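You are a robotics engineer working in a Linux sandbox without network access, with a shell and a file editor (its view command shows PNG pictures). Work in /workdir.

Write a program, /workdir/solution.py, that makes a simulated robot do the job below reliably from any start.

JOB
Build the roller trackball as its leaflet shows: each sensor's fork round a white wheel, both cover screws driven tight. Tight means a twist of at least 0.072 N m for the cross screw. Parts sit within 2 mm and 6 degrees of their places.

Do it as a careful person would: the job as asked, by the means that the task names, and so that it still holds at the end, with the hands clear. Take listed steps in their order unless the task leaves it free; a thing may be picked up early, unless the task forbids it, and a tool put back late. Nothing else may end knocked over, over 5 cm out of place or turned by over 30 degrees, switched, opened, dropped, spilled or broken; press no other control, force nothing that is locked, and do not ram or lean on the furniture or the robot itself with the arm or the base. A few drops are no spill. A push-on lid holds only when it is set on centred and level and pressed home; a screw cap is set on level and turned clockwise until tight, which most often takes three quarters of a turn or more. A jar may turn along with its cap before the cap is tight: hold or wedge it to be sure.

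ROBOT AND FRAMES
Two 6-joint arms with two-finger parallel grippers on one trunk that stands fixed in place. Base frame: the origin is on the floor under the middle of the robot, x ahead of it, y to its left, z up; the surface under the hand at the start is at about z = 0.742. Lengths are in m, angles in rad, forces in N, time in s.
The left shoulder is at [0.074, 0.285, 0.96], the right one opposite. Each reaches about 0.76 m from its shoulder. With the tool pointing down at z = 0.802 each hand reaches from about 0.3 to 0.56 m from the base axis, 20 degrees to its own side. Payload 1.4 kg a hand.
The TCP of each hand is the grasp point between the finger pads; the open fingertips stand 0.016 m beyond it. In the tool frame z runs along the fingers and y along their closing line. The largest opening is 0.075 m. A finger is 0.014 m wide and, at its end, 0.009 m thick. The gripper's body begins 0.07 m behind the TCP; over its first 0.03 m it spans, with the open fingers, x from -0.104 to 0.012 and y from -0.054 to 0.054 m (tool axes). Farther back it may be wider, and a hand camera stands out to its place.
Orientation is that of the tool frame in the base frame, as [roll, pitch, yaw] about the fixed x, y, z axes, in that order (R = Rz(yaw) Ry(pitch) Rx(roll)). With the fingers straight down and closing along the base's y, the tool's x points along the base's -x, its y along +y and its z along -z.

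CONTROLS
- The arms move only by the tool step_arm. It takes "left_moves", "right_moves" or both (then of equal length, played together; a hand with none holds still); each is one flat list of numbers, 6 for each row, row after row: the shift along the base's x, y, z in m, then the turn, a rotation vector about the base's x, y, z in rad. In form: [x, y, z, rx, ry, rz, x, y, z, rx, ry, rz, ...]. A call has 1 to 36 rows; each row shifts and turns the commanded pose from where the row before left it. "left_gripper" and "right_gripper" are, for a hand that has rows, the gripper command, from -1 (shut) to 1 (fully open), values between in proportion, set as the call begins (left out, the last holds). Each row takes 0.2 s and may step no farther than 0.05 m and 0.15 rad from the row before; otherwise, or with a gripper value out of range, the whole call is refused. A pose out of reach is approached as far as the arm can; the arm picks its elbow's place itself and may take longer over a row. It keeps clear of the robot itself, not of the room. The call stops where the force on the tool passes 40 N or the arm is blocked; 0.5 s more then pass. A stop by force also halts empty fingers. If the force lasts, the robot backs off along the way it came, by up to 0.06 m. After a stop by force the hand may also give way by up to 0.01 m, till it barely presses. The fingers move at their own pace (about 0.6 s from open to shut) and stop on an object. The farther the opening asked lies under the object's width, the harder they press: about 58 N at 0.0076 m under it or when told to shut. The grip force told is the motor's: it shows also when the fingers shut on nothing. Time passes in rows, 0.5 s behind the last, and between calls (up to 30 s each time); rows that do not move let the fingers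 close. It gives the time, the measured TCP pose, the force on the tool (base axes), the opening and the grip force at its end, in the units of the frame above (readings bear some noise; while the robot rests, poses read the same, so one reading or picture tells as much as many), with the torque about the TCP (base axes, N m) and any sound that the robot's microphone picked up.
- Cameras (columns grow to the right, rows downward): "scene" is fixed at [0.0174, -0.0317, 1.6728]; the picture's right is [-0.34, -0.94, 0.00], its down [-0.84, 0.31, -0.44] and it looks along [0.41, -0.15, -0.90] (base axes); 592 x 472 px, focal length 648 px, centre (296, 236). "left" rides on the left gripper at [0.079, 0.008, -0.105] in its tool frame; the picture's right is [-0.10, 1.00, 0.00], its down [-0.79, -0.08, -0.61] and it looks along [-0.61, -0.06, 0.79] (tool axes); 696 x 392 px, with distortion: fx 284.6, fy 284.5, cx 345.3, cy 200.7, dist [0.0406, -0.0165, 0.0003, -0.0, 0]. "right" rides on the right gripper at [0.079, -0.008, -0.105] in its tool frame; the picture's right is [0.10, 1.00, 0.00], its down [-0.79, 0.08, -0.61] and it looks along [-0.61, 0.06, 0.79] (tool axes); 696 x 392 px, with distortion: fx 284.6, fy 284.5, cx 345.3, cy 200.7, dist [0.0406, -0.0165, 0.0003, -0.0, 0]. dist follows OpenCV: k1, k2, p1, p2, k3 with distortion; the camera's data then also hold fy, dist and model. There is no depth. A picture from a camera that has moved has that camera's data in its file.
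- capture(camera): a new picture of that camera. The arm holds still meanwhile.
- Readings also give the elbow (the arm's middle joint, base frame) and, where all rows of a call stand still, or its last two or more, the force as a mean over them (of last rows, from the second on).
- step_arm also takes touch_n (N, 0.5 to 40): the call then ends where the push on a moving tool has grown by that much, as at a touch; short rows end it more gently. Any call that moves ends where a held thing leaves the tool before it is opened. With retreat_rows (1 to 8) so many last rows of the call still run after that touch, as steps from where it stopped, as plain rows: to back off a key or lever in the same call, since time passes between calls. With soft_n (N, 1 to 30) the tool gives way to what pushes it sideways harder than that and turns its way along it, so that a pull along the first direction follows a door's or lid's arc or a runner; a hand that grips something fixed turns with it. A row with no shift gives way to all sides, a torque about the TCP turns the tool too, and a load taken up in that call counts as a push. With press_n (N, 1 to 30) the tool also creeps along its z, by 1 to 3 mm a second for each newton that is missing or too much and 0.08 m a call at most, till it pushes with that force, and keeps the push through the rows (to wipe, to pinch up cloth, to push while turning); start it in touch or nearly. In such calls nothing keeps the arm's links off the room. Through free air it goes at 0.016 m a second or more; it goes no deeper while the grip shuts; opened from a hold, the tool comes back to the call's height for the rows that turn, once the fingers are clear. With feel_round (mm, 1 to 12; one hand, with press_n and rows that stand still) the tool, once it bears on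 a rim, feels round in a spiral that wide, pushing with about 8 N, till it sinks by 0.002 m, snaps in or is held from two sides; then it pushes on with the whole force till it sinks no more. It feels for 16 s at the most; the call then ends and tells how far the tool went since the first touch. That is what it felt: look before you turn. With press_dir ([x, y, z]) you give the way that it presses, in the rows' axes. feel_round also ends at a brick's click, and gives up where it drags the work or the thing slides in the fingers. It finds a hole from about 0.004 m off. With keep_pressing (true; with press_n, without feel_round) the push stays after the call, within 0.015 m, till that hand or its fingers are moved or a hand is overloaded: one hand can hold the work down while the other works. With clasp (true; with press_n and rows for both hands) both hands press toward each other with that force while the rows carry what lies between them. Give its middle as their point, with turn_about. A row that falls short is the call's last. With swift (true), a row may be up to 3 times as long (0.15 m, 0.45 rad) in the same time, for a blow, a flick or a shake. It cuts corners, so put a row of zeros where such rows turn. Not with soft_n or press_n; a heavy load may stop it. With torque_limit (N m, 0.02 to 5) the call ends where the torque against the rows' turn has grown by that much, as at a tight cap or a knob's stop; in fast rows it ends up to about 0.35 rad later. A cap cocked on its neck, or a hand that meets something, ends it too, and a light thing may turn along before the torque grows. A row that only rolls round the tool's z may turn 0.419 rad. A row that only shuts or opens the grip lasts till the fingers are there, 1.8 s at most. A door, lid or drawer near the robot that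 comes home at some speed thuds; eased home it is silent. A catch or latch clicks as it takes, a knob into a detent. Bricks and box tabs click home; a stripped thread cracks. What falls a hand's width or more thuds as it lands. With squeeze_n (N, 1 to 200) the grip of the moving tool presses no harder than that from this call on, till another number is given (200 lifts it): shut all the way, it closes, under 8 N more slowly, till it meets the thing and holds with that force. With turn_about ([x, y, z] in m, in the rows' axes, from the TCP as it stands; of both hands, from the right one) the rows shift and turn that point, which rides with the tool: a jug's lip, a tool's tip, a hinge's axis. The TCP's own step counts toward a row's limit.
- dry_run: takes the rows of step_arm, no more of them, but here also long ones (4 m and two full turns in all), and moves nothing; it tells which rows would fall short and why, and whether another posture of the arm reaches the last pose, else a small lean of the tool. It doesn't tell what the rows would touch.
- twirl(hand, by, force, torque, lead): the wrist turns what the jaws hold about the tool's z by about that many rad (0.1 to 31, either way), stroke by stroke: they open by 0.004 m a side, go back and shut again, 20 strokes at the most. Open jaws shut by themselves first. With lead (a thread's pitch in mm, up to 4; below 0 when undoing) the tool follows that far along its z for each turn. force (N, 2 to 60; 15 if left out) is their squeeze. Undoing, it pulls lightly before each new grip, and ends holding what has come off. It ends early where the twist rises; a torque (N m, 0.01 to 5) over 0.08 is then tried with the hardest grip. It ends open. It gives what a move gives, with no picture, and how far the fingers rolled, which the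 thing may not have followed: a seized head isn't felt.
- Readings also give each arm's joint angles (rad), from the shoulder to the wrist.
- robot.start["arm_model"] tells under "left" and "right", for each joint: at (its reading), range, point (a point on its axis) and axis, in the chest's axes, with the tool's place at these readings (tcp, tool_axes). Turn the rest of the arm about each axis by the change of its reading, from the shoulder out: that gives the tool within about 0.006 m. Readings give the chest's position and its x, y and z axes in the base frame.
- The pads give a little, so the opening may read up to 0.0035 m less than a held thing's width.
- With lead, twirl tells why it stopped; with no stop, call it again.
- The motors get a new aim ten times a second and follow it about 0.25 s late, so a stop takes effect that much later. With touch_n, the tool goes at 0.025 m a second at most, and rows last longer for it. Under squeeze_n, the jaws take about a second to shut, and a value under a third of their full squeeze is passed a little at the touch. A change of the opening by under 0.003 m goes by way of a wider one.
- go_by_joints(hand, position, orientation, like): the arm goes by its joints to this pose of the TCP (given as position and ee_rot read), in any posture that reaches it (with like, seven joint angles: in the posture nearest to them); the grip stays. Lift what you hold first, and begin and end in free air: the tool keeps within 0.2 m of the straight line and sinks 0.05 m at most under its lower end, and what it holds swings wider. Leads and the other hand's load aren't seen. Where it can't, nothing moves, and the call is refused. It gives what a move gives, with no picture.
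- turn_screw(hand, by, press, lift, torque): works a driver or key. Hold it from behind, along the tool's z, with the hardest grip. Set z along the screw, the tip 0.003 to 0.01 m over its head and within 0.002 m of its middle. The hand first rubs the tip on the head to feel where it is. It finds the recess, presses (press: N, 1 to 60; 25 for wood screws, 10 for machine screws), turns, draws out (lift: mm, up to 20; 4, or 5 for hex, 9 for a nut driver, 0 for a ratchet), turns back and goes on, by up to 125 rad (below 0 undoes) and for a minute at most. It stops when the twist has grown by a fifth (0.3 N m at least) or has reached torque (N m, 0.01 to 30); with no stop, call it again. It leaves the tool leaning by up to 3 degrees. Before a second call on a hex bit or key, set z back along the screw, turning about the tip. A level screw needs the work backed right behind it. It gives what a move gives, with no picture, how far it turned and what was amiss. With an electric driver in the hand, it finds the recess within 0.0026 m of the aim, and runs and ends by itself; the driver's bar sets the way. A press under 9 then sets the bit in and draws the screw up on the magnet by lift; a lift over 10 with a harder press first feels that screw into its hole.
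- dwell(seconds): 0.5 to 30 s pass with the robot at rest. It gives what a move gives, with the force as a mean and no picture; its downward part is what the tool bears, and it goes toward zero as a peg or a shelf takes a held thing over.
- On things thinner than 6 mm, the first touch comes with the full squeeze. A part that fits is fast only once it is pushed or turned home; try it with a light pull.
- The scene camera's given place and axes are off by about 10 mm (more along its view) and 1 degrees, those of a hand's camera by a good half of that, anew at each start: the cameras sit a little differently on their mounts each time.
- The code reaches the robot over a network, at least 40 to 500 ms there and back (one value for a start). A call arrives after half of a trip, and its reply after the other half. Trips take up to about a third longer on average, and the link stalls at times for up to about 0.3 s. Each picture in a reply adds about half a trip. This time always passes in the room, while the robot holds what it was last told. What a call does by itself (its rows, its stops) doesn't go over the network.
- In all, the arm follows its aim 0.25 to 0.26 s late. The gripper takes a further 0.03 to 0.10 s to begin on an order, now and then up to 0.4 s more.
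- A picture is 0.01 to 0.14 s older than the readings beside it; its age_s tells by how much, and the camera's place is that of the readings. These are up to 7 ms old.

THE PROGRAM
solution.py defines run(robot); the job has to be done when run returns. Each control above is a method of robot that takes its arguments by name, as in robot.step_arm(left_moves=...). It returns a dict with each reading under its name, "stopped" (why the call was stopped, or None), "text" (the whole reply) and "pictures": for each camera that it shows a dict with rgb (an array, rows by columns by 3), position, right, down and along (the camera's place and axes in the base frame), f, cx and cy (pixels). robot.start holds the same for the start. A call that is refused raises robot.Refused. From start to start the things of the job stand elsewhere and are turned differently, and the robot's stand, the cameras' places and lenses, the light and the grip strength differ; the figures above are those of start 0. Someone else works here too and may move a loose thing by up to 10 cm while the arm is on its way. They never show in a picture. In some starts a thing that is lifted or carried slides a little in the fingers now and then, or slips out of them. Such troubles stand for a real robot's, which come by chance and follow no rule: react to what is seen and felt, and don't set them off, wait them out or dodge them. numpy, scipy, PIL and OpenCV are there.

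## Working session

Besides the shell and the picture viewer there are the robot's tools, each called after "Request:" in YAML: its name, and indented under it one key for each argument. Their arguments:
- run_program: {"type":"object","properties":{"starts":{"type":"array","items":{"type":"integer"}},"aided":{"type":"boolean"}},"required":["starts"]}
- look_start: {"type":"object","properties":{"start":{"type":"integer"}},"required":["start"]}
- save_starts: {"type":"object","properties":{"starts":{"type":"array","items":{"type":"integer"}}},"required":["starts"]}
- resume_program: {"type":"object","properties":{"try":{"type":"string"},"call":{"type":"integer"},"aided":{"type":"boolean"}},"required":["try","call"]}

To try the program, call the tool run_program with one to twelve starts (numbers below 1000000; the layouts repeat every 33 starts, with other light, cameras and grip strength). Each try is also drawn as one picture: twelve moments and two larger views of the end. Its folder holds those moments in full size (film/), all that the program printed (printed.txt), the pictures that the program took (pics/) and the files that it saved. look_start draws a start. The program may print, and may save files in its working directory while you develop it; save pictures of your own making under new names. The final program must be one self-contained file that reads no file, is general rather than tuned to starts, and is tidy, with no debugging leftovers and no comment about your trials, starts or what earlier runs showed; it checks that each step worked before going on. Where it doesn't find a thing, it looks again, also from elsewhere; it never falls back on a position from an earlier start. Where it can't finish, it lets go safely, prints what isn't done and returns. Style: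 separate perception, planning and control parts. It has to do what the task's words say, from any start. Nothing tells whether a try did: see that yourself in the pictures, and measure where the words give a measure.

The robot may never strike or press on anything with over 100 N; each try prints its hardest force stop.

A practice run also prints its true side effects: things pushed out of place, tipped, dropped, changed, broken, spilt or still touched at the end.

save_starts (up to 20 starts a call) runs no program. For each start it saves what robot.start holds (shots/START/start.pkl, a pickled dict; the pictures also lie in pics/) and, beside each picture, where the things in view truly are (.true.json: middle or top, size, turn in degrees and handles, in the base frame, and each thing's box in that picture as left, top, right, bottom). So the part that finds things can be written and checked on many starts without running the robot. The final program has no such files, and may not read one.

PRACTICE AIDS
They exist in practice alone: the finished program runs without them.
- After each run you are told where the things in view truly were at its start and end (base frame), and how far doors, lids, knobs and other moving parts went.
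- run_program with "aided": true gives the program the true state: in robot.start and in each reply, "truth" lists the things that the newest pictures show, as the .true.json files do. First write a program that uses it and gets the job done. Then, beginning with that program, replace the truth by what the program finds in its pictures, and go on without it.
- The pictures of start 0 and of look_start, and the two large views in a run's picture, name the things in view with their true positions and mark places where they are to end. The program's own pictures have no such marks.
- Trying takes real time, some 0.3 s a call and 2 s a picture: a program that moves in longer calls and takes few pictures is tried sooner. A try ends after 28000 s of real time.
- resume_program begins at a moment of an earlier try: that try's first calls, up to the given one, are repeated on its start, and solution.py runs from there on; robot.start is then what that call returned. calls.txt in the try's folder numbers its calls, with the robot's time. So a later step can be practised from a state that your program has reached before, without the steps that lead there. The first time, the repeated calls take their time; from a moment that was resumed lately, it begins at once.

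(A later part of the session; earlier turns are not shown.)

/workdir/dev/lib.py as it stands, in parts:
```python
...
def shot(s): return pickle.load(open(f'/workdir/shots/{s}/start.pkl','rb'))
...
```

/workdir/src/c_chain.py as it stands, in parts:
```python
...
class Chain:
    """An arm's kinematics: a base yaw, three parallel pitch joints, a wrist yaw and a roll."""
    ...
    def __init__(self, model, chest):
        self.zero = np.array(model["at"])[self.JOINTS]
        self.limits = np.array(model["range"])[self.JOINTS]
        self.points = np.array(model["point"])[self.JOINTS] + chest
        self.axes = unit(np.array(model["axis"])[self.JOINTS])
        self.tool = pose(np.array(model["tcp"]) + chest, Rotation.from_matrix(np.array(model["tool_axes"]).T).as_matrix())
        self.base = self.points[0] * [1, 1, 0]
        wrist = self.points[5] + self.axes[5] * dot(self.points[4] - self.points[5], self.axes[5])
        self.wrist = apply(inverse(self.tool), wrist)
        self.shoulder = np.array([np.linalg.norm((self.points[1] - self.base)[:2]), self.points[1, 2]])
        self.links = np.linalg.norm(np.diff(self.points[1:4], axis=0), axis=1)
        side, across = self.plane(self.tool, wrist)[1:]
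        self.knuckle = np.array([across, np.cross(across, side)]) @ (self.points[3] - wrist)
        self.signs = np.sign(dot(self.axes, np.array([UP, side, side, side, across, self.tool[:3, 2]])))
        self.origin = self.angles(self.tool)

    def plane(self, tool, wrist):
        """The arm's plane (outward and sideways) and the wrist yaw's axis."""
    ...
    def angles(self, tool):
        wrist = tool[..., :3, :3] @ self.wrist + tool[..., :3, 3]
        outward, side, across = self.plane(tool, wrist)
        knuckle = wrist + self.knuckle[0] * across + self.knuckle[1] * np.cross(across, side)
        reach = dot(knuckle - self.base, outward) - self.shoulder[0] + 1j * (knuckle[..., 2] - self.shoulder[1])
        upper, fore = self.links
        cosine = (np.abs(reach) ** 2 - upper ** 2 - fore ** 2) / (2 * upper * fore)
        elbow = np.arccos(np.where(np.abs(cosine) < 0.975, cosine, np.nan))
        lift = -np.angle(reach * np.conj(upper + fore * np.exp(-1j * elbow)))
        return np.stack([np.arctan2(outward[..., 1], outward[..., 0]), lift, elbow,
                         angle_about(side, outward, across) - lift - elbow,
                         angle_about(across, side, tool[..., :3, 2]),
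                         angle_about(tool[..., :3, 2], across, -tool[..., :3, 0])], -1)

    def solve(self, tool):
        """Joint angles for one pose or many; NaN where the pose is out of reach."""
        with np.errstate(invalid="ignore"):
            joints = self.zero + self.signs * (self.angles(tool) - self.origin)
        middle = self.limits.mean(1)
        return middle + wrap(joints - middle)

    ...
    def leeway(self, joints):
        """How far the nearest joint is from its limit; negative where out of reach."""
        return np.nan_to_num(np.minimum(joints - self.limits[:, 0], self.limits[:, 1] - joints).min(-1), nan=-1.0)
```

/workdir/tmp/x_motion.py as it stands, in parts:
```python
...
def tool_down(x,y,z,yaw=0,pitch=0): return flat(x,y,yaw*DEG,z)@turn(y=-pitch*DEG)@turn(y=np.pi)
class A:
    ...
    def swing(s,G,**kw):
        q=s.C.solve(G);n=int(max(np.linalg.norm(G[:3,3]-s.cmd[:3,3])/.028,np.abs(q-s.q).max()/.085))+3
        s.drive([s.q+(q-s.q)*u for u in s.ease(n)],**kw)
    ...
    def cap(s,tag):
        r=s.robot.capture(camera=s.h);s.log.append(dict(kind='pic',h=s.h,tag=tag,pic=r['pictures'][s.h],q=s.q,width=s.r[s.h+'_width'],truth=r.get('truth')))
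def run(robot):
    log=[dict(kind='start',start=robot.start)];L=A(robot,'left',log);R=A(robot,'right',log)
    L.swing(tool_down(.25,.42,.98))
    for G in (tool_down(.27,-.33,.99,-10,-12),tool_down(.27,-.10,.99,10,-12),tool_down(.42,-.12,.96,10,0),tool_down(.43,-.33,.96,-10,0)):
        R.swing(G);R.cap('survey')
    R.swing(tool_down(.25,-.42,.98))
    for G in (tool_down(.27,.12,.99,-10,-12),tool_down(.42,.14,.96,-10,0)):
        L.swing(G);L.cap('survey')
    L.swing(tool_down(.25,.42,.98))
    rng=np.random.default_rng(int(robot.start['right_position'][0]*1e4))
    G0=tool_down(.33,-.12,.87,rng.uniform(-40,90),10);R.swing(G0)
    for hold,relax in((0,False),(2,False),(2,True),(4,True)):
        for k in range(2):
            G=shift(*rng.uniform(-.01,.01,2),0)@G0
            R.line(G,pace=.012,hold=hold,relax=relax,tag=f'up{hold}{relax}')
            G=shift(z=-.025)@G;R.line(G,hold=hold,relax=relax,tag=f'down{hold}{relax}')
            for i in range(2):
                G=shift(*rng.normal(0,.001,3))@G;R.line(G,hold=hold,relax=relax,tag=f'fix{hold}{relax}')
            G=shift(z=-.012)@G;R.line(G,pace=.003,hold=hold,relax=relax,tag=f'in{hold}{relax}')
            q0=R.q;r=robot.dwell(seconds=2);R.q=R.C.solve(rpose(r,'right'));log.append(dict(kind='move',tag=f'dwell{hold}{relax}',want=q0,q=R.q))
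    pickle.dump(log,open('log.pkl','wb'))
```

Request:
run_program:
  starts: [0,2,11,12,15,16,20,21,24,30]
  aided: true

```text
start 0: the program crashed; ended at 28 s after 16 calls; force stops 0; side effects: none; picture: runs/012_start0/film.png
truly, at the start (base frame, m): trackball housing middle [0.252, -0.121, 0.762], turned -170.0 degrees; encoder roller middle [0.455, 0.003, 0.76], turned -85.0 degrees; encoder roller middle [0.46, -0.048, 0.76], turned -85.0 degrees; brass idler roller middle [0.459, -0.099, 0.76], turned -85.0 degrees; optical fork sensor middle [0.405, -0.294, 0.756], turned -95.0 degrees; optical fork sensor middle [0.455, -0.341, 0.756], turned 134.0 degrees; red ball middle [0.501, -0.164, 0.775], turned 95.0 degrees; trackball cover middle [0.275, -0.279, 0.757], turned -102.0 degrees; cross screw middle [0.435, -0.148, 0.758], turned 95.0 degrees; cross screw middle [0.439, -0.19, 0.758], turned 95.0 degrees; blue screwdriver middle [0.285, -0.005, 0.757], turned -8.0 degrees; white trackball middle [0.348, -0.402, 0.76], turned 75.0 degrees; blue plug middle [0.298, 0.131, 0.748], turned -90.0 degrees; red plug middle [0.253, 0.131, 0.748], turned -90.0 degrees; yellow parts tray middle [0.348, -0.402, 0.75], turned 75.0 degrees; yellow plug middle [0.343, 0.131, 0.748], turned -90.0 degrees
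truly, at the end (base frame, m): trackball housing middle [0.252, -0.121, 0.762], turned -170.0 degrees; encoder roller middle [0.455, 0.003, 0.76], turned -85.0 degrees; encoder roller middle [0.46, -0.048, 0.76], turned -85.0 degrees; brass idler roller middle [0.459, -0.099, 0.76], turned -85.0 degrees; optical fork sensor middle [0.405, -0.294, 0.756], turned -95.0 degrees; optical fork sensor middle [0.455, -0.341, 0.756], turned 134.0 degrees; red ball middle [0.501, -0.164, 0.775], turned 95.0 degrees; trackball cover middle [0.275, -0.279, 0.757], turned -102.0 degrees; cross screw middle [0.435, -0.148, 0.758], turned 95.0 degrees; cross screw middle [0.439, -0.19, 0.758], turned 95.0 degrees; white trackball middle [0.348, -0.402, 0.76], turned 75.0 degrees; trackball leaflet middle [0.697, -0.147, 0.875], turned -92.0 degrees; yellow parts tray middle [0.348, -0.402, 0.75], turned 75.0 degrees; roller rest middle [0.47, -0.088, 0.751], turned -85.0 degrees; red plug middle [0.253, 0.131, 0.748], turned -90.0 degrees; blue plug middle [0.298, 0.131, 0.748], turned -90.0 degrees
Traceback (most recent call last):
  File "solution.py", line 50, in run
    R.line(G,pace=.012,hold=hold,relax=relax,tag=f'up{hold}{relax}')
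    ~~~~~~^^^^^^^^^^^^^^^^^^^^^^^^^^^^^^^^^^^^^^^^^^^^^^^^^^^^^^^^^^
  File "solution.py", line 32, in line
    a=s.C.tool_at(s.q);n=int(np.linalg.norm(G[:3,3]-a[:3,3])/pace)+2
                         ~~~^^^^^^^^^^^^^^^^^^^^^^^^^^^^^^^^^^^^^^
ValueError: cannot convert float NaN to integer

start 2: the program crashed; ended at 16 s after 9 calls; force stops 0; side effects: none; picture: runs/012_start2/film.png
truly, at the start (base frame, m): trackball housing middle [0.385, -0.073, 0.762], turned -168.0 degrees; encoder roller middle [0.565, -0.012, 0.76], turned -93.0 degrees; encoder roller middle [0.563, -0.063, 0.76], turned -93.0 degrees; brass idler roller middle [0.554, -0.113, 0.76], turned -93.0 degrees; optical fork sensor middle [0.544, -0.339, 0.756], turned -63.0 degrees; optical fork sensor middle [0.423, -0.369, 0.756], turned -156.0 degrees; red ball middle [0.587, -0.183, 0.775], turned 87.0 degrees; trackball cover middle [0.37, -0.238, 0.757], turned 172.0 degrees; cross screw middle [0.524, -0.158, 0.758], turned 87.0 degrees; cross screw middle [0.522, -0.2, 0.758], turned 87.0 degrees; white trackball middle [0.314, -0.364, 0.76], turned 73.0 degrees; yellow parts tray middle [0.314, -0.364, 0.75], turned 73.0 degrees; blue screwdriver middle [0.407, 0.072, 0.757], turned 10.0 degrees; green plug middle [0.308, 0.181, 0.748], turned -90.0 degrees; red plug middle [0.353, 0.181, 0.748], turned -90.0 degrees; blue plug middle [0.398, 0.181, 0.748], turned -90.0 degrees
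truly, at the end (base frame, m): trackball housing middle [0.385, -0.073, 0.762], turned -168.0 degrees; encoder roller middle [0.565, -0.012, 0.76], turned -93.0 degrees; encoder roller middle [0.563, -0.063, 0.76], turned -93.0 degrees; brass idler roller middle [0.554, -0.113, 0.76], turned -93.0 degrees; optical fork sensor middle [0.544, -0.339, 0.756], turned -63.0 degrees; optical fork sensor middle [0.423, -0.369, 0.756], turned -156.0 degrees; red ball middle [0.587, -0.183, 0.775], turned 87.0 degrees; trackball cover middle [0.37, -0.238, 0.757], turned 172.0 degrees; cross screw middle [0.524, -0.158, 0.758], turned 87.0 degrees; cross screw middle [0.522, -0.2, 0.758], turned 87.0 degrees; white trackball middle [0.314, -0.364, 0.76], turned 73.0 degrees; yellow parts tray middle [0.314, -0.364, 0.75], turned 73.0 degrees; green plug middle [0.308, 0.181, 0.748], turned -90.0 degrees; roller rest middle [0.567, -0.104, 0.751], turned -93.0 degrees; red plug middle [0.353, 0.181, 0.748], turned -90.0 degrees; blue plug middle [0.398, 0.181, 0.748], turned -90.0 degrees
  r = _umath_linalg.det(a, signature=signature)
Traceback (most recent call last):
  File "solution.py", line 41, in run
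    R.swing(tool_down(.25,-.42,.98))
    ~~~~~~~^^^^^^^^^^^^^^^^^^^^^^^^^
  File "solution.py", line 30, in swing
    s.drive([s.q+(q-s.q)*u for u in s.ease(n)],**kw)
    ~~~~~~~^^^^^^^^^^^^^^^^^^^^^^^^^^^^^^^^^^^^^^^^^
  File "solution.py", line 23, in drive
    s.send(Q,**kw)
    ~~~~~~^^^^^^^^
  File "solution.py", line 12, in send
    g=gap_between(s.cmd,G);n=int(max(np.linalg.norm(g[:3])/.049,np.linalg.norm(g[3:])/.147))+1
  File "/workdir/src/a_geometry.py", line 83, in gap_between
    return np.r_[end[:3, 3] - start[:3, 3], turn_of(end[:3, :3] @ start[:3, :3].T)]
                                            ~~~~~~~^^^^^^^^^^^^^^^^^^^^^^^^^^^^^^^
  File "/workdir/src/a_geometry.py", line 42, in turn_of
    return Rotation.from_matrix(matrix[:3, :3]).as_rotvec()
           ~~~~~~~~~~~~~~~~~~~~^^^^^^^^^^^^^^^^
  File "scipy/spatial/transform/_rotation.pyx", line 1159, in scipy.spatial.transform._rotation.Rotation.from_matrix
numpy.linalg.LinAlgError: SVD did not converge

start 11: the program crashed; ended at 15 s after 9 calls; force stops 0; side effects: none; picture: runs/012_start11/film.png
truly, at the start (base frame, m): trackball housing middle [0.525, -0.326, 0.762], turned 118.0 degrees; encoder roller middle [0.537, 0.023, 0.76], turned -96.0 degrees; encoder roller middle [0.531, -0.028, 0.76], turned -96.0 degrees; brass idler roller middle [0.52, -0.078, 0.76], turned -96.0 degrees; optical fork sensor middle [0.341, -0.016, 0.756], turned -149.0 degrees; optical fork sensor middle [0.318, -0.071, 0.756], turned -42.0 degrees; red ball middle [0.542, -0.137, 0.779], turned -101.0 degrees; trackball cover middle [0.393, -0.175, 0.757], turned -90.0 degrees; cross screw middle [0.487, -0.121, 0.758], turned 84.0 degrees; cross screw middle [0.482,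 -0.163, 0.758], turned 84.0 degrees; white trackball middle [0.318, -0.316, 0.76], turned 106.0 degrees; yellow parts tray middle [0.318, -0.316, 0.75], turned 106.0 degrees; blue screwdriver middle [0.389, 0.121, 0.757], turned -5.0 degrees; green plug middle [0.308, 0.231, 0.748], turned -90.0 degrees; red plug middle [0.353, 0.231, 0.748], turned -90.0 degrees; blue plug middle [0.398, 0.231, 0.748], turned -90.0 degrees
truly, at the end (base frame, m): trackball housing middle [0.525, -0.326, 0.762], turned 118.0 degrees; encoder roller middle [0.537, 0.023, 0.76], turned -96.0 degrees; encoder roller middle [0.531, -0.028, 0.76], turned -96.0 degrees; brass idler roller middle [0.52, -0.078, 0.76], turned -96.0 degrees; optical fork sensor middle [0.341, -0.016, 0.756], turned -149.0 degrees; optical fork sensor middle [0.318, -0.071, 0.756], turned -42.0 degrees; red ball middle [0.542, -0.137, 0.779], turned -101.0 degrees; trackball cover middle [0.393, -0.175, 0.757], turned -90.0 degrees; cross screw middle [0.487, -0.121, 0.758], turned 84.0 degrees; cross screw middle [0.482, -0.163, 0.758], turned 84.0 degrees; white trackball middle [0.318, -0.316, 0.76], turned 106.0 degrees; yellow parts tray middle [0.318, -0.316, 0.75], turned 106.0 degrees; green plug middle [0.308, 0.231, 0.748], turned -90.0 degrees; red plug middle [0.353, 0.231, 0.748], turned -90.0 degrees; blue plug middle [0.398, 0.231, 0.748], turned -90.0 degrees; yellow plug middle [0.443, 0.231, 0.748], turned -90.0 degrees
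  r = _umath_linalg.det(a, signature=signature)
Traceback (most recent call last):
  File "solution.py", line 41, in run
    R.swing(tool_down(.25,-.42,.98))
    ~~~~~~~^^^^^^^^^^^^^^^^^^^^^^^^^
  File "solution.py", line 30, in swing
    s.drive([s.q+(q-s.q)*u for u in s.ease(n)],**kw)
    ~~~~~~~^^^^^^^^^^^^^^^^^^^^^^^^^^^^^^^^^^^^^^^^^
  File "solution.py", line 23, in drive
    s.send(Q,**kw)
    ~~~~~~^^^^^^^^
  File "solution.py", line 12, in send
    g=gap_between(s.cmd,G);n=int(max(np.linalg.norm(g[:3])/.049,np.linalg.norm(g[3:])/.147))+1
  File "/workdir/src/a_geometry.py", line 83, in gap_between
    return np.r_[end[:3, 3] - start[:3, 3], turn_of(end[:3, :3] @ start[:3, :3].T)]
                                            ~~~~~~~^^^^^^^^^^^^^^^^^^^^^^^^^^^^^^^
  File "/workdir/src/a_geometry.py", line 42, in turn_of
    return Rotation.from_matrix(matrix[:3, :3]).as_rotvec()
           ~~~~~~~~~~~~~~~~~~~~^^^^^^^^^^^^^^^^
  File "scipy/spatial/transform/_rotation.pyx", line 1159, in scipy.spatial.transform._rotation.Rotation.from_matrix
numpy.linalg.LinAlgError: SVD did not converge

start 12: the program crashed; ended at 14 s after 9 calls; force stops 0; side effects: none; picture: runs/012_start12/film.png
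truly, at the start (base frame, m): trackball housing middle [0.265, -0.109, 0.762], turned -91.0 degrees; encoder roller middle [0.404, -0.045, 0.76], turned -90.0 degrees; encoder roller middle [0.404, -0.096, 0.76], turned -90.0 degrees; brass idler roller middle [0.398, -0.147, 0.76], turned -90.0 degrees; optical fork sensor middle [0.301, -0.289, 0.756], turned -68.0 degrees; optical fork sensor middle [0.312, -0.348, 0.756], turned -19.0 degrees; red ball middle [0.434, -0.216, 0.775], turned 90.0 degrees; trackball cover middle [0.206, -0.267, 0.757], turned 78.0 degrees; cross screw middle [0.37, -0.194, 0.758], turned 90.0 degrees; cross screw middle [0.37, -0.236, 0.758], turned 90.0 degrees; blue screwdriver middle [0.287, 0.033, 0.757], turned 9.0 degrees; blue plug middle [0.248, 0.131, 0.748], turned -90.0 degrees; yellow plug middle [0.293, 0.131, 0.748], turned -90.0 degrees; red plug middle [0.203, 0.131, 0.748], turned -90.0 degrees; roller rest middle [0.41, -0.138, 0.751], turned -90.0 degrees; white trackball middle [0.314, -0.417, 0.76], turned 123.0 degrees
truly, at the end (base frame, m): trackball housing middle [0.265, -0.109, 0.762], turned -91.0 degrees; encoder roller middle [0.404, -0.045, 0.76], turned -90.0 degrees; encoder roller middle [0.404, -0.096, 0.76], turned -90.0 degrees; brass idler roller middle [0.398, -0.147, 0.76], turned -90.0 degrees; optical fork sensor middle [0.301, -0.289, 0.756], turned -68.0 degrees; optical fork sensor middle [0.312, -0.348, 0.756], turned -19.0 degrees; red ball middle [0.434, -0.216, 0.775], turned 90.0 degrees; trackball cover middle [0.206, -0.267, 0.757], turned 78.0 degrees; cross screw middle [0.37, -0.194, 0.758], turned 90.0 degrees; cross screw middle [0.37, -0.236, 0.758], turned 90.0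 degrees; trackball leaflet middle [0.616, -0.183, 0.875], turned -95.0 degrees; white trackball middle [0.314, -0.417, 0.76], turned 123.0 degrees; yellow parts tray middle [0.314, -0.417, 0.75], turned 123.0 degrees; roller rest middle [0.41, -0.138, 0.751], turned -90.0 degrees; blue plug middle [0.248, 0.131, 0.748], turned -90.0 degrees; yellow plug middle [0.293, 0.131, 0.748], turned -90.0 degrees
  r = _umath_linalg.det(a, signature=signature)
Traceback (most recent call last):
  File "solution.py", line 41, in run
    R.swing(tool_down(.25,-.42,.98))
    ~~~~~~~^^^^^^^^^^^^^^^^^^^^^^^^^
  File "solution.py", line 30, in swing
    s.drive([s.q+(q-s.q)*u for u in s.ease(n)],**kw)
    ~~~~~~~^^^^^^^^^^^^^^^^^^^^^^^^^^^^^^^^^^^^^^^^^
  File "solution.py", line 23, in drive
    s.send(Q,**kw)
    ~~~~~~^^^^^^^^
  File "solution.py", line 12, in send
    g=gap_between(s.cmd,G);n=int(max(np.linalg.norm(g[:3])/.049,np.linalg.norm(g[3:])/.147))+1
  File "/workdir/src/a_geometry.py", line 83, in gap_between
    return np.r_[end[:3, 3] - start[:3, 3], turn_of(end[:3, :3] @ start[:3, :3].T)]
                                            ~~~~~~~^^^^^^^^^^^^^^^^^^^^^^^^^^^^^^^
  File "/workdir/src/a_geometry.py", line 42, in turn_of
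    return Rotation.from_matrix(matrix[:3, :3]).as_rotvec()
           ~~~~~~~~~~~~~~~~~~~~^^^^^^^^^^^^^^^^
  File "scipy/spatial/transform/_rotation.pyx", line 1159, in scipy.spatial.transform._rotation.Rotation.from_matrix
numpy.linalg.LinAlgError: SVD did not converge

start 15: the program ran to its end; ended at 288 s after 158 calls; force stops 1, the hardest at 45 N; side effects: none; picture: runs/012_start15/film.png
truly, at the start (base frame, m): trackball housing middle [0.386, -0.014, 0.762], turned -91.0 degrees; encoder roller middle [0.527, 0.063, 0.76], turned -91.0 degrees; encoder roller middle [0.526, 0.012, 0.76], turned -91.0 degrees; brass idler roller middle [0.519, -0.039, 0.76], turned -91.0 degrees; optical fork sensor middle [0.543, 0.136, 0.756], turned 39.0 degrees; optical fork sensor middle [0.563, -0.272, 0.756], turned 56.0 degrees; red ball middle [0.553, -0.108, 0.775], turned 89.0 degrees; trackball cover middle [0.367, -0.194, 0.757], turned -93.0 degrees; cross screw middle [0.49, -0.085, 0.758], turned 89.0 degrees; cross screw middle [0.489, -0.127, 0.758], turned 89.0 degrees; blue plug middle [0.348, 0.231, 0.748], turned -90.0 degrees; yellow plug middle [0.393, 0.231, 0.748], turned -90.0 degrees; blue screwdriver middle [0.337, 0.092, 0.757], turned -2.0 degrees; red plug middle [0.303, 0.231, 0.748], turned -90.0 degrees; green plug middle [0.258, 0.231, 0.748], turned -90.0 degrees; white trackball middle [0.381, -0.318, 0.76], turned 93.0 degrees
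truly, at the end (base frame, m): trackball housing middle [0.386, -0.014, 0.762], turned -91.0 degrees; encoder roller middle [0.527, 0.063, 0.76], turned -91.0 degrees; encoder roller middle [0.526, 0.012, 0.76], turned -91.0 degrees; brass idler roller middle [0.519, -0.039, 0.76], turned -91.0 degrees; optical fork sensor middle [0.543, 0.136, 0.756], turned 39.0 degrees; optical fork sensor middle [0.563, -0.272, 0.756], turned 56.0 degrees; red ball middle [0.553, -0.108, 0.775], turned 89.0 degrees; trackball cover middle [0.375, -0.23, 0.757], turned -94.0 degrees; cross screw middle [0.49, -0.085, 0.758], turned 89.0 degrees; cross screw middle [0.489, -0.127, 0.758], turned 89.0 degrees; green plug middle [0.258, 0.231, 0.748], turned -90.0 degrees; red plug middle [0.303, 0.231, 0.748], turned -90.0 degrees; blue plug middle [0.348, 0.231, 0.748], turned -90.0 degrees; yellow plug middle [0.393, 0.231, 0.748], turned -90.0 degrees; blue screwdriver middle [0.337, 0.092, 0.757], turned -2.0 degrees

start 16: the program crashed; ended at 17 s after 9 calls; force stops 0; side effects: none; picture: runs/012_start16/film.png
truly, at the start (base frame, m): trackball housing middle [0.253, -0.01, 0.762], turned 2.0 degrees; encoder roller middle [0.461, 0.095, 0.76], turned -88.0 degrees; encoder roller middle [0.463, 0.044, 0.76], turned -88.0 degrees; brass idler roller middle [0.459, -0.007, 0.76], turned -88.0 degrees; optical fork sensor middle [0.412, 0.154, 0.756], turned 46.0 degrees; optical fork sensor middle [0.188, -0.134, 0.756], turned -34.0 degrees; red ball middle [0.497, -0.074, 0.775], turned 92.0 degrees; trackball cover middle [0.32, -0.191, 0.757], turned -87.0 degrees; cross screw middle [0.432, -0.054, 0.758], turned 92.0 degrees;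 cross screw middle [0.434, -0.096, 0.758], turned 92.0 degrees; blue screwdriver middle [0.283, 0.11, 0.757], turned 16.0 degrees; blue plug middle [0.298, 0.231, 0.748], turned -90.0 degrees; yellow plug middle [0.343, 0.231, 0.748], turned -90.0 degrees; red plug middle [0.253, 0.231, 0.748], turned -90.0 degrees; roller rest middle [0.47, 0.003, 0.751], turned -88.0 degrees; white trackball middle [0.349, -0.298, 0.76], turned 101.0 degrees
truly, at the end (base frame, m): trackball housing middle [0.253, -0.01, 0.762], turned 2.0 degrees; encoder roller middle [0.461, 0.095, 0.76], turned -88.0 degrees; encoder roller middle [0.463, 0.044, 0.76], turned -88.0 degrees; brass idler roller middle [0.459, -0.007, 0.76], turned -88.0 degrees; optical fork sensor middle [0.412, 0.154, 0.756], turned 46.0 degrees; optical fork sensor middle [0.188, -0.134, 0.756], turned -34.0 degrees; red ball middle [0.497, -0.074, 0.775], turned 92.0 degrees; trackball cover middle [0.32, -0.191, 0.757], turned -87.0 degrees; cross screw middle [0.432, -0.054, 0.758], turned 92.0 degrees; cross screw middle [0.434, -0.096, 0.758], turned 92.0 degrees; white trackball middle [0.349, -0.298, 0.76], turned 101.0 degrees; yellow parts tray middle [0.349, -0.298, 0.75], turned 101.0 degrees; blue plug middle [0.298, 0.231, 0.748], turned -90.0 degrees; yellow plug middle [0.343, 0.231, 0.748], turned -90.0 degrees; trackball leaflet middle [0.683, -0.079, 0.875], turned -96.0 degrees; blue screwdriver middle [0.283, 0.11, 0.757], turned 16.0 degrees
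  r = _umath_linalg.det(a, signature=signature)
Traceback (most recent call last):
  File "solution.py", line 41, in run
    R.swing(tool_down(.25,-.42,.98))
    ~~~~~~~^^^^^^^^^^^^^^^^^^^^^^^^^
  File "solution.py", line 30, in swing
    s.drive([s.q+(q-s.q)*u for u in s.ease(n)],**kw)
    ~~~~~~~^^^^^^^^^^^^^^^^^^^^^^^^^^^^^^^^^^^^^^^^^
  File "solution.py", line 23, in drive
    s.send(Q,**kw)
    ~~~~~~^^^^^^^^
  File "solution.py", line 12, in send
    g=gap_between(s.cmd,G);n=int(max(np.linalg.norm(g[:3])/.049,np.linalg.norm(g[3:])/.147))+1
  File "/workdir/src/a_geometry.py", line 83, in gap_between
    return np.r_[end[:3, 3] - start[:3, 3], turn_of(end[:3, :3] @ start[:3, :3].T)]
                                            ~~~~~~~^^^^^^^^^^^^^^^^^^^^^^^^^^^^^^^
  File "/workdir/src/a_geometry.py", line 42, in turn_of
    return Rotation.from_matrix(matrix[:3, :3]).as_rotvec()
           ~~~~~~~~~~~~~~~~~~~~^^^^^^^^^^^^^^^^
  File "scipy/spatial/transform/_rotation.pyx", line 1159, in scipy.spatial.transform._rotation.Rotation.from_matrix
numpy.linalg.LinAlgError: SVD did not converge

start 20: the program crashed; ended at 18 s after 9 calls; force stops 0; side effects: none; picture: runs/012_start20/film.png
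truly, at the start (base frame, m): trackball housing middle [0.318, -0.102, 0.762], turned 94.0 degrees; encoder roller middle [0.513, -0.02, 0.76], turned -84.0 degrees; encoder roller middle [0.518, -0.071, 0.76], turned -84.0 degrees; brass idler roller middle [0.517, -0.122, 0.76], turned -84.0 degrees; optical fork sensor middle [0.369, -0.44, 0.756], turned 109.0 degrees; optical fork sensor middle [0.541, -0.28, 0.756], turned 76.0 degrees; red ball middle [0.56, -0.187, 0.775], turned 96.0 degrees; trackball cover middle [0.337, -0.26, 0.757], turned 56.0 degrees; cross screw middle [0.498, -0.213, 0.758], turned 96.0 degrees; blue screwdriver middle [0.339, 0.025, 0.757], turned 0.0 degrees; white trackball middle [0.264, -0.39, 0.76], turned 83.0 degrees; yellow parts tray middle [0.264, -0.39, 0.75], turned 83.0 degrees; green plug middle [0.258, 0.131, 0.748], turned -90.0 degrees; red plug middle [0.303, 0.131, 0.748], turned -90.0 degrees; blue plug middle [0.348, 0.131, 0.748], turned -90.0 degrees; yellow plug middle [0.393, 0.131, 0.748], turned -90.0 degrees
truly, at the end (base frame, m): trackball housing middle [0.318, -0.102, 0.762], turned 94.0 degrees; encoder roller middle [0.513, -0.02, 0.76], turned -84.0 degrees; encoder roller middle [0.518, -0.071, 0.76], turned -84.0 degrees; brass idler roller middle [0.517, -0.122, 0.76], turned -84.0 degrees; optical fork sensor middle [0.369, -0.44, 0.756], turned 109.0 degrees; optical fork sensor middle [0.541, -0.28, 0.756], turned 76.0 degrees; red ball middle [0.56, -0.187, 0.775], turned 96.0 degrees; trackball cover middle [0.337, -0.26, 0.757], turned 56.0 degrees; cross screw middle [0.498, -0.213, 0.758], turned 96.0 degrees; trackball leaflet middle [0.726, -0.187, 0.875], turned -93.0 degrees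; roller rest middle [0.528, -0.112, 0.751], turned -84.0 degrees; white trackball middle [0.264, -0.39, 0.76], turned 83.0 degrees; yellow parts tray middle [0.264, -0.39, 0.75], turned 83.0 degrees; green plug middle [0.258, 0.131, 0.748], turned -90.0 degrees; red plug middle [0.303, 0.131, 0.748], turned -90.0 degrees; blue plug middle [0.348, 0.131, 0.748], turned -90.0 degrees
  r = _umath_linalg.det(a, signature=signature)
Traceback (most recent call last):
  File "solution.py", line 41, in run
    R.swing(tool_down(.25,-.42,.98))
    ~~~~~~~^^^^^^^^^^^^^^^^^^^^^^^^^
  File "solution.py", line 30, in swing
    s.drive([s.q+(q-s.q)*u for u in s.ease(n)],**kw)
    ~~~~~~~^^^^^^^^^^^^^^^^^^^^^^^^^^^^^^^^^^^^^^^^^
  File "solution.py", line 23, in drive
    s.send(Q,**kw)
    ~~~~~~^^^^^^^^
  File "solution.py", line 12, in send
    g=gap_between(s.cmd,G);n=int(max(np.linalg.norm(g[:3])/.049,np.linalg.norm(g[3:])/.147))+1
  File "/workdir/src/a_geometry.py", line 83, in gap_between
    return np.r_[end[:3, 3] - start[:3, 3], turn_of(end[:3, :3] @ start[:3, :3].T)]
                                            ~~~~~~~^^^^^^^^^^^^^^^^^^^^^^^^^^^^^^^
  File "/workdir/src/a_geometry.py", line 42, in turn_of
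    return Rotation.from_matrix(matrix[:3, :3]).as_rotvec()
           ~~~~~~~~~~~~~~~~~~~~^^^^^^^^^^^^^^^^
  File "scipy/spatial/transform/_rotation.pyx", line 1159, in scipy.spatial.transform._rotation.Rotation.from_matrix
numpy.linalg.LinAlgError: SVD did not converge

start 21: the program crashed; ended at 27 s after 18 calls; force stops 0; side effects: none; picture: runs/012_start21/film.png
truly, at the start (base frame, m): trackball housing middle [0.304, -0.028, 0.762], turned 156.0 degrees; encoder roller middle [0.461, 0.099, 0.76], turned -87.0 degrees; encoder roller middle [0.464, 0.048, 0.76], turned -87.0 degrees; brass idler roller middle [0.46, -0.003, 0.76], turned -87.0 degrees; optical fork sensor middle [0.542, 0.194, 0.756], turned -127.0 degrees; optical fork sensor middle [0.533, -0.15, 0.756], turned 170.0 degrees; red ball middle [0.5, -0.069, 0.775], turned 93.0 degrees; trackball cover middle [0.317, -0.182, 0.757], turned -89.0 degrees; cross screw middle [0.435, -0.051, 0.758], turned 93.0 degrees; cross screw middle [0.437, -0.093, 0.758], turned 93.0 degrees; blue screwdriver middle [0.296, 0.106, 0.757], turned -7.0 degrees; blue plug middle [0.298, 0.231, 0.748], turned -90.0 degrees; yellow plug middle [0.343, 0.231, 0.748], turned -90.0 degrees; red plug middle [0.253, 0.231, 0.748], turned -90.0 degrees; roller rest middle [0.472, 0.007, 0.751], turned -87.0 degrees; white trackball middle [0.374, -0.34, 0.76], turned 118.0 degrees
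truly, at the end (base frame, m): trackball housing middle [0.304, -0.028, 0.762], turned 156.0 degrees; encoder roller middle [0.461, 0.099, 0.76], turned -87.0 degrees; encoder roller middle [0.464, 0.048, 0.76], turned -87.0 degrees; brass idler roller middle [0.46, -0.003, 0.76], turned -87.0 degrees; optical fork sensor middle [0.542, 0.194, 0.756], turned -127.0 degrees; optical fork sensor middle [0.533, -0.15, 0.756], turned 170.0 degrees; red ball middle [0.5, -0.069, 0.775], turned 93.0 degrees; trackball cover middle [0.317, -0.182, 0.757], turned -89.0 degrees; cross screw middle [0.435, -0.051, 0.758], turned 93.0 degrees; cross screw middle [0.437, -0.093, 0.758], turned 93.0 degrees; red plug middle [0.253, 0.231, 0.748], turned -90.0 degrees; yellow plug middle [0.343, 0.231, 0.748], turned -90.0 degrees; trackball leaflet middle [0.683, -0.026, 0.875], turned -95.0 degrees; blue screwdriver middle [0.296, 0.106, 0.757], turned -7.0 degrees; wiring chart middle [0.669, 0.425, 0.875], turned -90.0 degrees; roller rest middle [0.472, 0.007, 0.751], turned -87.0 degrees
Traceback (most recent call last):
  File "solution.py", line 51, in run
    G=shift(z=-.025)@G;R.line(G,hold=hold,relax=relax,tag=f'down{hold}{relax}')
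                       ~~~~~~^^^^^^^^^^^^^^^^^^^^^^^^^^^^^^^^^^^^^^^^^^^^^^^^^^
  File "solution.py", line 32, in line
    a=s.C.tool_at(s.q);n=int(np.linalg.norm(G[:3,3]-a[:3,3])/pace)+2
                         ~~~^^^^^^^^^^^^^^^^^^^^^^^^^^^^^^^^^^^^^^
ValueError: cannot convert float NaN to integer

start 24: the program crashed; ended at 16 s after 9 calls; force stops 0; side effects: none; picture: runs/012_start24/film.png
truly, at the start (base frame, m): trackball housing middle [0.226, -0.097, 0.762], turned 22.0 degrees; encoder roller middle [0.43, 0.076, 0.76], turned -90.0 degrees; encoder roller middle [0.43, 0.025, 0.76], turned -90.0 degrees; brass idler roller middle [0.425, -0.026, 0.76], turned -90.0 degrees; optical fork sensor middle [0.214, -0.256, 0.756], turned -109.0 degrees; optical fork sensor middle [0.428, -0.166, 0.756], turned -171.0 degrees; red ball middle [0.461, -0.094, 0.775], turned 90.0 degrees; trackball cover middle [0.365, -0.302, 0.757], turned 138.0 degrees; cross screw middle [0.397, -0.072, 0.758], turned 90.0 degrees; cross screw middle [0.397, -0.114, 0.758], turned 90.0 degrees; blue screwdriver middle [0.245, 0.035, 0.757], turned -12.0 degrees; blue plug middle [0.248, 0.181, 0.748], turned -90.0 degrees; yellow plug middle [0.293, 0.181, 0.748], turned -90.0 degrees; red plug middle [0.203, 0.181, 0.748], turned -90.0 degrees; roller rest middle [0.437, -0.016, 0.751], turned -90.0 degrees; trackball leaflet middle [0.622, -0.146, 0.875], turned -92.0 degrees
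truly, at the end (base frame, m): trackball housing middle [0.226, -0.097, 0.762], turned 22.0 degrees; encoder roller middle [0.43, 0.076, 0.76], turned -90.0 degrees; encoder roller middle [0.43, 0.025, 0.76], turned -90.0 degrees; brass idler roller middle [0.425, -0.026, 0.76], turned -90.0 degrees; optical fork sensor middle [0.214, -0.256, 0.756], turned -109.0 degrees; optical fork sensor middle [0.428, -0.166, 0.756], turned -171.0 degrees; red ball middle [0.461, -0.094, 0.775], turned 90.0 degrees; trackball cover middle [0.365, -0.302, 0.757], turned 138.0 degrees; cross screw middle [0.397, -0.114, 0.758], turned 90.0 degrees; trackball leaflet middle [0.622, -0.146, 0.875], turned -92.0 degrees; blue plug middle [0.248, 0.181, 0.748], turned -90.0 degrees; yellow plug middle [0.293, 0.181, 0.748], turned -90.0 degrees; red plug middle [0.203, 0.181, 0.748], turned -90.0 degrees; wiring chart middle [0.619, 0.375, 0.875], turned -90.0 degrees; roller rest middle [0.437, -0.016, 0.751], turned -90.0 degrees; blue screwdriver middle [0.245, 0.035, 0.757], turned -12.0 degrees
  r = _umath_linalg.det(a, signature=signature)
Traceback (most recent call last):
  File "solution.py", line 41, in run
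    R.swing(tool_down(.25,-.42,.98))
    ~~~~~~~^^^^^^^^^^^^^^^^^^^^^^^^^
  File "solution.py", line 30, in swing
    s.drive([s.q+(q-s.q)*u for u in s.ease(n)],**kw)
    ~~~~~~~^^^^^^^^^^^^^^^^^^^^^^^^^^^^^^^^^^^^^^^^^
  File "solution.py", line 23, in drive
    s.send(Q,**kw)
    ~~~~~~^^^^^^^^
  File "solution.py", line 12, in send
    g=gap_between(s.cmd,G);n=int(max(np.linalg.norm(g[:3])/.049,np.linalg.norm(g[3:])/.147))+1
  File "/workdir/src/a_geometry.py", line 83, in gap_between
    return np.r_[end[:3, 3] - start[:3, 3], turn_of(end[:3, :3] @ start[:3, :3].T)]
                                            ~~~~~~~^^^^^^^^^^^^^^^^^^^^^^^^^^^^^^^
  File "/workdir/src/a_geometry.py", line 42, in turn_of
    return Rotation.from_matrix(matrix[:3, :3]).as_rotvec()
           ~~~~~~~~~~~~~~~~~~~~^^^^^^^^^^^^^^^^
  File "scipy/spatial/transform/_rotation.pyx", line 1159, in scipy.spatial.transform._rotation.Rotation.from_matrix
numpy.linalg.LinAlgError: SVD did not converge

start 30: the program crashed; ended at 41 s after 21 calls; force stops 0; side effects: none; picture: runs/012_start30/film.png
truly, at the start (base frame, m): trackball housing middle [0.304, -0.057, 0.762], turned -14.0 degrees; encoder roller middle [0.502, 0.134, 0.76], turned -89.0 degrees; encoder roller middle [0.503, 0.083, 0.76], turned -89.0 degrees; brass idler roller middle [0.498, 0.032, 0.76], turned -89.0 degrees; optical fork sensor middle [0.448, -0.106, 0.756], turned -59.0 degrees; optical fork sensor middle [0.263, -0.226, 0.756], turned -125.0 degrees; red ball middle [0.535, -0.035, 0.775], turned 91.0 degrees; trackball cover middle [0.492, -0.225, 0.757], turned -87.0 degrees; cross screw middle [0.471, -0.015, 0.758], turned 91.0 degrees; cross screw middle [0.471, -0.057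, 0.758], turned 91.0 degrees; blue screwdriver middle [0.326, 0.114, 0.757], turned -25.0 degrees; white trackball middle [0.362, -0.296, 0.76], turned 95.0 degrees; green plug middle [0.258, 0.231, 0.748], turned -90.0 degrees; red plug middle [0.303, 0.231, 0.748], turned -90.0 degrees; yellow parts tray middle [0.362, -0.296, 0.75], turned 95.0 degrees; blue plug middle [0.348, 0.231, 0.748], turned -90.0 degrees
truly, at the end (base frame, m): trackball housing middle [0.304, -0.057, 0.762], turned -14.0 degrees; encoder roller middle [0.502, 0.134, 0.76], turned -89.0 degrees; encoder roller middle [0.503, 0.083, 0.76], turned -89.0 degrees; brass idler roller middle [0.498, 0.032, 0.76], turned -89.0 degrees; optical fork sensor middle [0.448, -0.106, 0.756], turned -59.0 degrees; red ball middle [0.535, -0.035, 0.775], turned 91.0 degrees; trackball cover middle [0.492, -0.225, 0.757], turned -87.0 degrees; cross screw middle [0.471, -0.015, 0.758], turned 91.0 degrees; cross screw middle [0.471, -0.057, 0.758], turned 91.0 degrees; green plug middle [0.258, 0.231, 0.748], turned -90.0 degrees; red plug middle [0.303, 0.231, 0.748], turned -90.0 degrees; trackball leaflet middle [0.72, -0.166, 0.875], turned -88.0 degrees; blue plug middle [0.348, 0.231, 0.748], turned -90.0 degrees; yellow plug middle [0.393, 0.231, 0.748], turned -90.0 degrees; blue screwdriver middle [0.326, 0.114, 0.757], turned -25.0 degrees
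Traceback (most recent call last):
  File "solution.py", line 53, in run
    G=shift(*rng.normal(0,.001,3))@G;R.line(G,hold=hold,relax=relax,tag=f'fix{hold}{relax}')
                                     ~~~~~~^^^^^^^^^^^^^^^^^^^^^^^^^^^^^^^^^^^^^^^^^^^^^^^^^
  File "solution.py", line 32, in line
    a=s.C.tool_at(s.q);n=int(np.linalg.norm(G[:3,3]-a[:3,3])/pace)+2
                         ~~~^^^^^^^^^^^^^^^^^^^^^^^^^^^^^^^^^^^^^^
ValueError: cannot convert float NaN to integer
```

```bash
cd /workdir && python3 - <<'E'
s=open('src/c_chain.py').read()
s=s.replace("np.arccos(np.where(np.abs(cosine) < 0.975, cosine, np.nan))","np.arccos(np.clip(cosine, -1, 1))")
s=s.replace('''        self.origin = self.angles(self.tool)
''','''        self.origin = self.angles(self.tool)
        self.limits[2, 0] = self.zero[2] - self.origin[2] + 0.2
''')
s=s.replace('''"""Joint angles for one pose or many; NaN where the pose is out of reach."""
        with np.errstate(invalid="ignore"):
            joints = self.zero + self.signs * (self.angles(tool) - self.origin)
''','''"""Joint angles for one pose or many; they lie beyond their limits where it is out of reach."""
        joints = self.zero + self.signs * (self.angles(tool) - self.origin)
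''')
s=s.replace("return np.nan_to_num(np.minimum(joints - self.limits[:, 0], self.limits[:, 1] - joints).min(-1), nan=-1.0)","return np.minimum(joints - self.limits[:, 0], self.limits[:, 1] - joints).min(-1)")
open('src/c_chain.py','w').write(s)
s=open('tmp/x_motion.py').read()
a=s.index("    for G in (tool_down(.27,-.33");b=s.index("    L.swing(tool_down(.25,.42,.98))\n    rng")
s=s[:a]+'''    for G in VR: R.swing(G);R.cap('survey')
    R.swing(tool_down(.25,-.42,.98))
    for G in VL: L.swing(G);L.cap('survey')
'''+s[b:]
s=s.replace("def run(robot):","""VR=[tool_down(.25,-.34,.97,0,-15),tool_down(.33,-.34,.97,0,0),tool_down(.42,-.34,.97,0,17),tool_down(.42,-.13,.97,0,17),tool_down(.33,-.13,.96,0,0),tool_down(.25,-.13,.97,0,-15)]
VL=[tool_down(.25,.12,.97,0,-15),tool_down(.33,.12,.96,0,0),tool_down(.42,.12,.97,0,17)]
def run(robot):
    try: go(robot)
    finally: pickle.dump(LOG,open('log.pkl','wb'))
LOG=[]
def go(robot):""").replace("log=[dict(kind='start',start=robot.start)];","log=LOG;log.append(dict(kind='start',start=robot.start));").replace("    pickle.dump(log,open('log.pkl','wb'))\n","")
open('tmp/x_motion.py','w').write(s)
E
cat > tmp/t1.py <<'E'
exec(open('/workdir/tmp/x_motion.py').read())
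st=shot(0)
for h,V in(('right',VR+[tool_down(.25,-.42,.98),tool_down(.33,-.12,.87,-40,10),tool_down(.33,-.12,.87,90,10)]),('left',VL+[tool_down(.25,.42,.98)])):
    C=Chain(st['arm_model'][h],np.array([0,0,.96]));q=C.solve(np.array(V));print(np.c_[q,C.leeway(q)])
print(tool_down(0,0,0,0,20))
E
OMP_NUM_THREADS=1 python3 tmp/t1.py; cp tmp/x_motion.py solution.py
```

```text
[[-0.14  0.1   1.83  1.46  1.61 -0.14  0.07]
 [-0.13  0.17  1.68  1.29  1.57 -0.13  0.24]
 [-0.11  0.24  1.59  1.02  1.54 -0.11  0.52]
 [ 0.45  0.39  1.38  1.1   1.7   0.43  0.44]
 [ 0.5   0.33  1.52  1.29  1.57  0.5   0.24]
 [ 0.55  0.26  1.64  1.46  1.43  0.54  0.07]
 [-0.47 -0.03  1.86  1.32  1.57 -0.47  0.22]
 [ 0.55  0.28  1.93  0.87  1.74  1.24  0.66]
 [ 0.62  0.28  1.93  0.83  1.43 -0.94  0.71]]
[[ 0.58  0.28  1.61  1.46  1.43  0.56  0.07]
 [ 0.52  0.35  1.5   1.3   1.57  0.52  0.24]
 [ 0.47  0.41  1.36  1.11  1.7   0.45  0.43]
 [-0.47 -0.04  1.86  1.32  1.57 -0.47  0.22]]
[[-0.94  0.    0.34  0.  ]
 [ 0.    1.    0.    0.  ]
 [-0.34  0.   -0.94  0.  ]
 [ 0.    0.    0.    1.  ]]
```

Request:
run_program:
  starts: [0,11,16]
  aided: true

```text
start 0: the program ran to its end; ended at 141 s after 70 calls; force stops 0; side effects: none; picture: runs/013_start0/film.png
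truly, at the start (base frame, m): trackball housing middle [0.252, -0.121, 0.762], turned -170.0 degrees; encoder roller middle [0.455, 0.003, 0.76], turned -85.0 degrees; encoder roller middle [0.46, -0.048, 0.76], turned -85.0 degrees; brass idler roller middle [0.459, -0.099, 0.76], turned -85.0 degrees; optical fork sensor middle [0.405, -0.294, 0.756], turned -95.0 degrees; optical fork sensor middle [0.455, -0.341, 0.756], turned 134.0 degrees; red ball middle [0.501, -0.164, 0.775], turned 95.0 degrees; trackball cover middle [0.275, -0.279, 0.757], turned -102.0 degrees; cross screw middle [0.435, -0.148, 0.758], turned 95.0 degrees; cross screw middle [0.439, -0.19, 0.758], turned 95.0 degrees; blue screwdriver middle [0.285, -0.005, 0.757], turned -8.0 degrees; white trackball middle [0.348, -0.402, 0.76], turned 75.0 degrees; blue plug middle [0.298, 0.131, 0.748], turned -90.0 degrees; red plug middle [0.253, 0.131, 0.748], turned -90.0 degrees; yellow parts tray middle [0.348, -0.402, 0.75], turned 75.0 degrees; yellow plug middle [0.343, 0.131, 0.748], turned -90.0 degrees
truly, at the end (base frame, m): trackball housing middle [0.252, -0.121, 0.762], turned -170.0 degrees; encoder roller middle [0.455, 0.003, 0.76], turned -85.0 degrees; encoder roller middle [0.46, -0.048, 0.76], turned -85.0 degrees; brass idler roller middle [0.459, -0.099, 0.76], turned -85.0 degrees; optical fork sensor middle [0.405, -0.294, 0.756], turned -95.0 degrees; optical fork sensor middle [0.455, -0.341, 0.756], turned 134.0 degrees; red ball middle [0.501, -0.164, 0.775], turned 95.0 degrees; trackball cover middle [0.275, -0.279, 0.757], turned -102.0 degrees; cross screw middle [0.435, -0.148, 0.758], turned 95.0 degrees; cross screw middle [0.439, -0.19, 0.758], turned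 95.0 degrees; blue screwdriver middle [0.285, -0.005, 0.757], turned -8.0 degrees; roller rest middle [0.47, -0.088, 0.751], turned -85.0 degrees; yellow plug middle [0.343, 0.131, 0.748], turned -90.0 degrees; blue plug middle [0.298, 0.131, 0.748], turned -90.0 degrees; red plug middle [0.253, 0.131, 0.748], turned -90.0 degrees; white trackball middle [0.348, -0.402, 0.76], turned 75.0 degrees

start 11: the program ran to its end; ended at 143 s after 70 calls; force stops 0; side effects: none; picture: runs/013_start11/film.png
truly, at the start (base frame, m): trackball housing middle [0.525, -0.326, 0.762], turned 118.0 degrees; encoder roller middle [0.537, 0.023, 0.76], turned -96.0 degrees; encoder roller middle [0.531, -0.028, 0.76], turned -96.0 degrees; brass idler roller middle [0.52, -0.078, 0.76], turned -96.0 degrees; optical fork sensor middle [0.341, -0.016, 0.756], turned -149.0 degrees; optical fork sensor middle [0.318, -0.071, 0.756], turned -42.0 degrees; red ball middle [0.542, -0.137, 0.779], turned -101.0 degrees; trackball cover middle [0.393, -0.175, 0.757], turned -90.0 degrees; cross screw middle [0.487, -0.121, 0.758], turned 84.0 degrees; cross screw middle [0.482, -0.163, 0.758], turned 84.0 degrees; white trackball middle [0.318, -0.316, 0.76], turned 106.0 degrees; yellow parts tray middle [0.318, -0.316, 0.75], turned 106.0 degrees; blue screwdriver middle [0.389, 0.121, 0.757], turned -5.0 degrees; green plug middle [0.308, 0.231, 0.748], turned -90.0 degrees; red plug middle [0.353, 0.231, 0.748], turned -90.0 degrees; blue plug middle [0.398, 0.231, 0.748], turned -90.0 degrees
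truly, at the end (base frame, m): trackball housing middle [0.525, -0.326, 0.762], turned 118.0 degrees; encoder roller middle [0.537, 0.023, 0.76], turned -96.0 degrees; encoder roller middle [0.531, -0.028, 0.76], turned -96.0 degrees; brass idler roller middle [0.52, -0.078, 0.76], turned -96.0 degrees; optical fork sensor middle [0.341, -0.016, 0.756], turned -149.0 degrees; optical fork sensor middle [0.318, -0.071, 0.756], turned -42.0 degrees; red ball middle [0.542, -0.137, 0.779], turned -101.0 degrees; trackball cover middle [0.393, -0.175, 0.757], turned -90.0 degrees; cross screw middle [0.487, -0.121, 0.758], turned 84.0 degrees; cross screw middle [0.482, -0.163, 0.758], turned 84.0 degrees; white trackball middle [0.318, -0.316, 0.76], turned 106.0 degrees; yellow parts tray middle [0.318, -0.316, 0.75], turned 106.0 degrees; roller rest middle [0.533, -0.07, 0.751], turned -96.0 degrees; blue screwdriver middle [0.389, 0.121, 0.757], turned -5.0 degrees; green plug middle [0.308, 0.231, 0.748], turned -90.0 degrees; red plug middle [0.353, 0.231, 0.748], turned -90.0 degrees

start 16: the program ran to its end; ended at 151 s after 70 calls; force stops 0; side effects: none; picture: runs/013_start16/film.png
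truly, at the start (base frame, m): trackball housing middle [0.253, -0.01, 0.762], turned 2.0 degrees; encoder roller middle [0.461, 0.095, 0.76], turned -88.0 degrees; encoder roller middle [0.463, 0.044, 0.76], turned -88.0 degrees; brass idler roller middle [0.459, -0.007, 0.76], turned -88.0 degrees; optical fork sensor middle [0.412, 0.154, 0.756], turned 46.0 degrees; optical fork sensor middle [0.188, -0.134, 0.756], turned -34.0 degrees; red ball middle [0.497, -0.074, 0.775], turned 92.0 degrees; trackball cover middle [0.32, -0.191, 0.757], turned -87.0 degrees; cross screw middle [0.432, -0.054, 0.758], turned 92.0 degrees; cross screw middle [0.434, -0.096, 0.758], turned 92.0 degrees; blue screwdriver middle [0.283, 0.11, 0.757], turned 16.0 degrees; blue plug middle [0.298, 0.231, 0.748], turned -90.0 degrees; yellow plug middle [0.343, 0.231, 0.748], turned -90.0 degrees; red plug middle [0.253, 0.231, 0.748], turned -90.0 degrees; roller rest middle [0.47, 0.003, 0.751], turned -88.0 degrees; white trackball middle [0.349, -0.298, 0.76], turned 101.0 degrees
truly, at the end (base frame, m): trackball housing middle [0.253, -0.01, 0.762], turned 2.0 degrees; encoder roller middle [0.461, 0.095, 0.76], turned -88.0 degrees; encoder roller middle [0.463, 0.044, 0.76], turned -88.0 degrees; brass idler roller middle [0.459, -0.007, 0.76], turned -88.0 degrees; optical fork sensor middle [0.412, 0.154, 0.756], turned 46.0 degrees; optical fork sensor middle [0.188, -0.134, 0.756], turned -34.0 degrees; red ball middle [0.497, -0.074, 0.775], turned 92.0 degrees; trackball cover middle [0.32, -0.191, 0.757], turned -87.0 degrees; cross screw middle [0.432, -0.054, 0.758], turned 92.0 degrees; cross screw middle [0.434, -0.096, 0.758], turned 92.0 degrees; white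 trackball middle [0.349, -0.298, 0.76], turned 101.0 degrees; yellow parts tray middle [0.349, -0.298, 0.75], turned 101.0 degrees; roller rest middle [0.47, 0.003, 0.751], turned -88.0 degrees; blue screwdriver middle [0.283, 0.11, 0.757], turned 16.0 degrees; yellow plug middle [0.343, 0.231, 0.748], turned -90.0 degrees; trackball leaflet middle [0.683, -0.079, 0.875], turned -96.0 degrees
```

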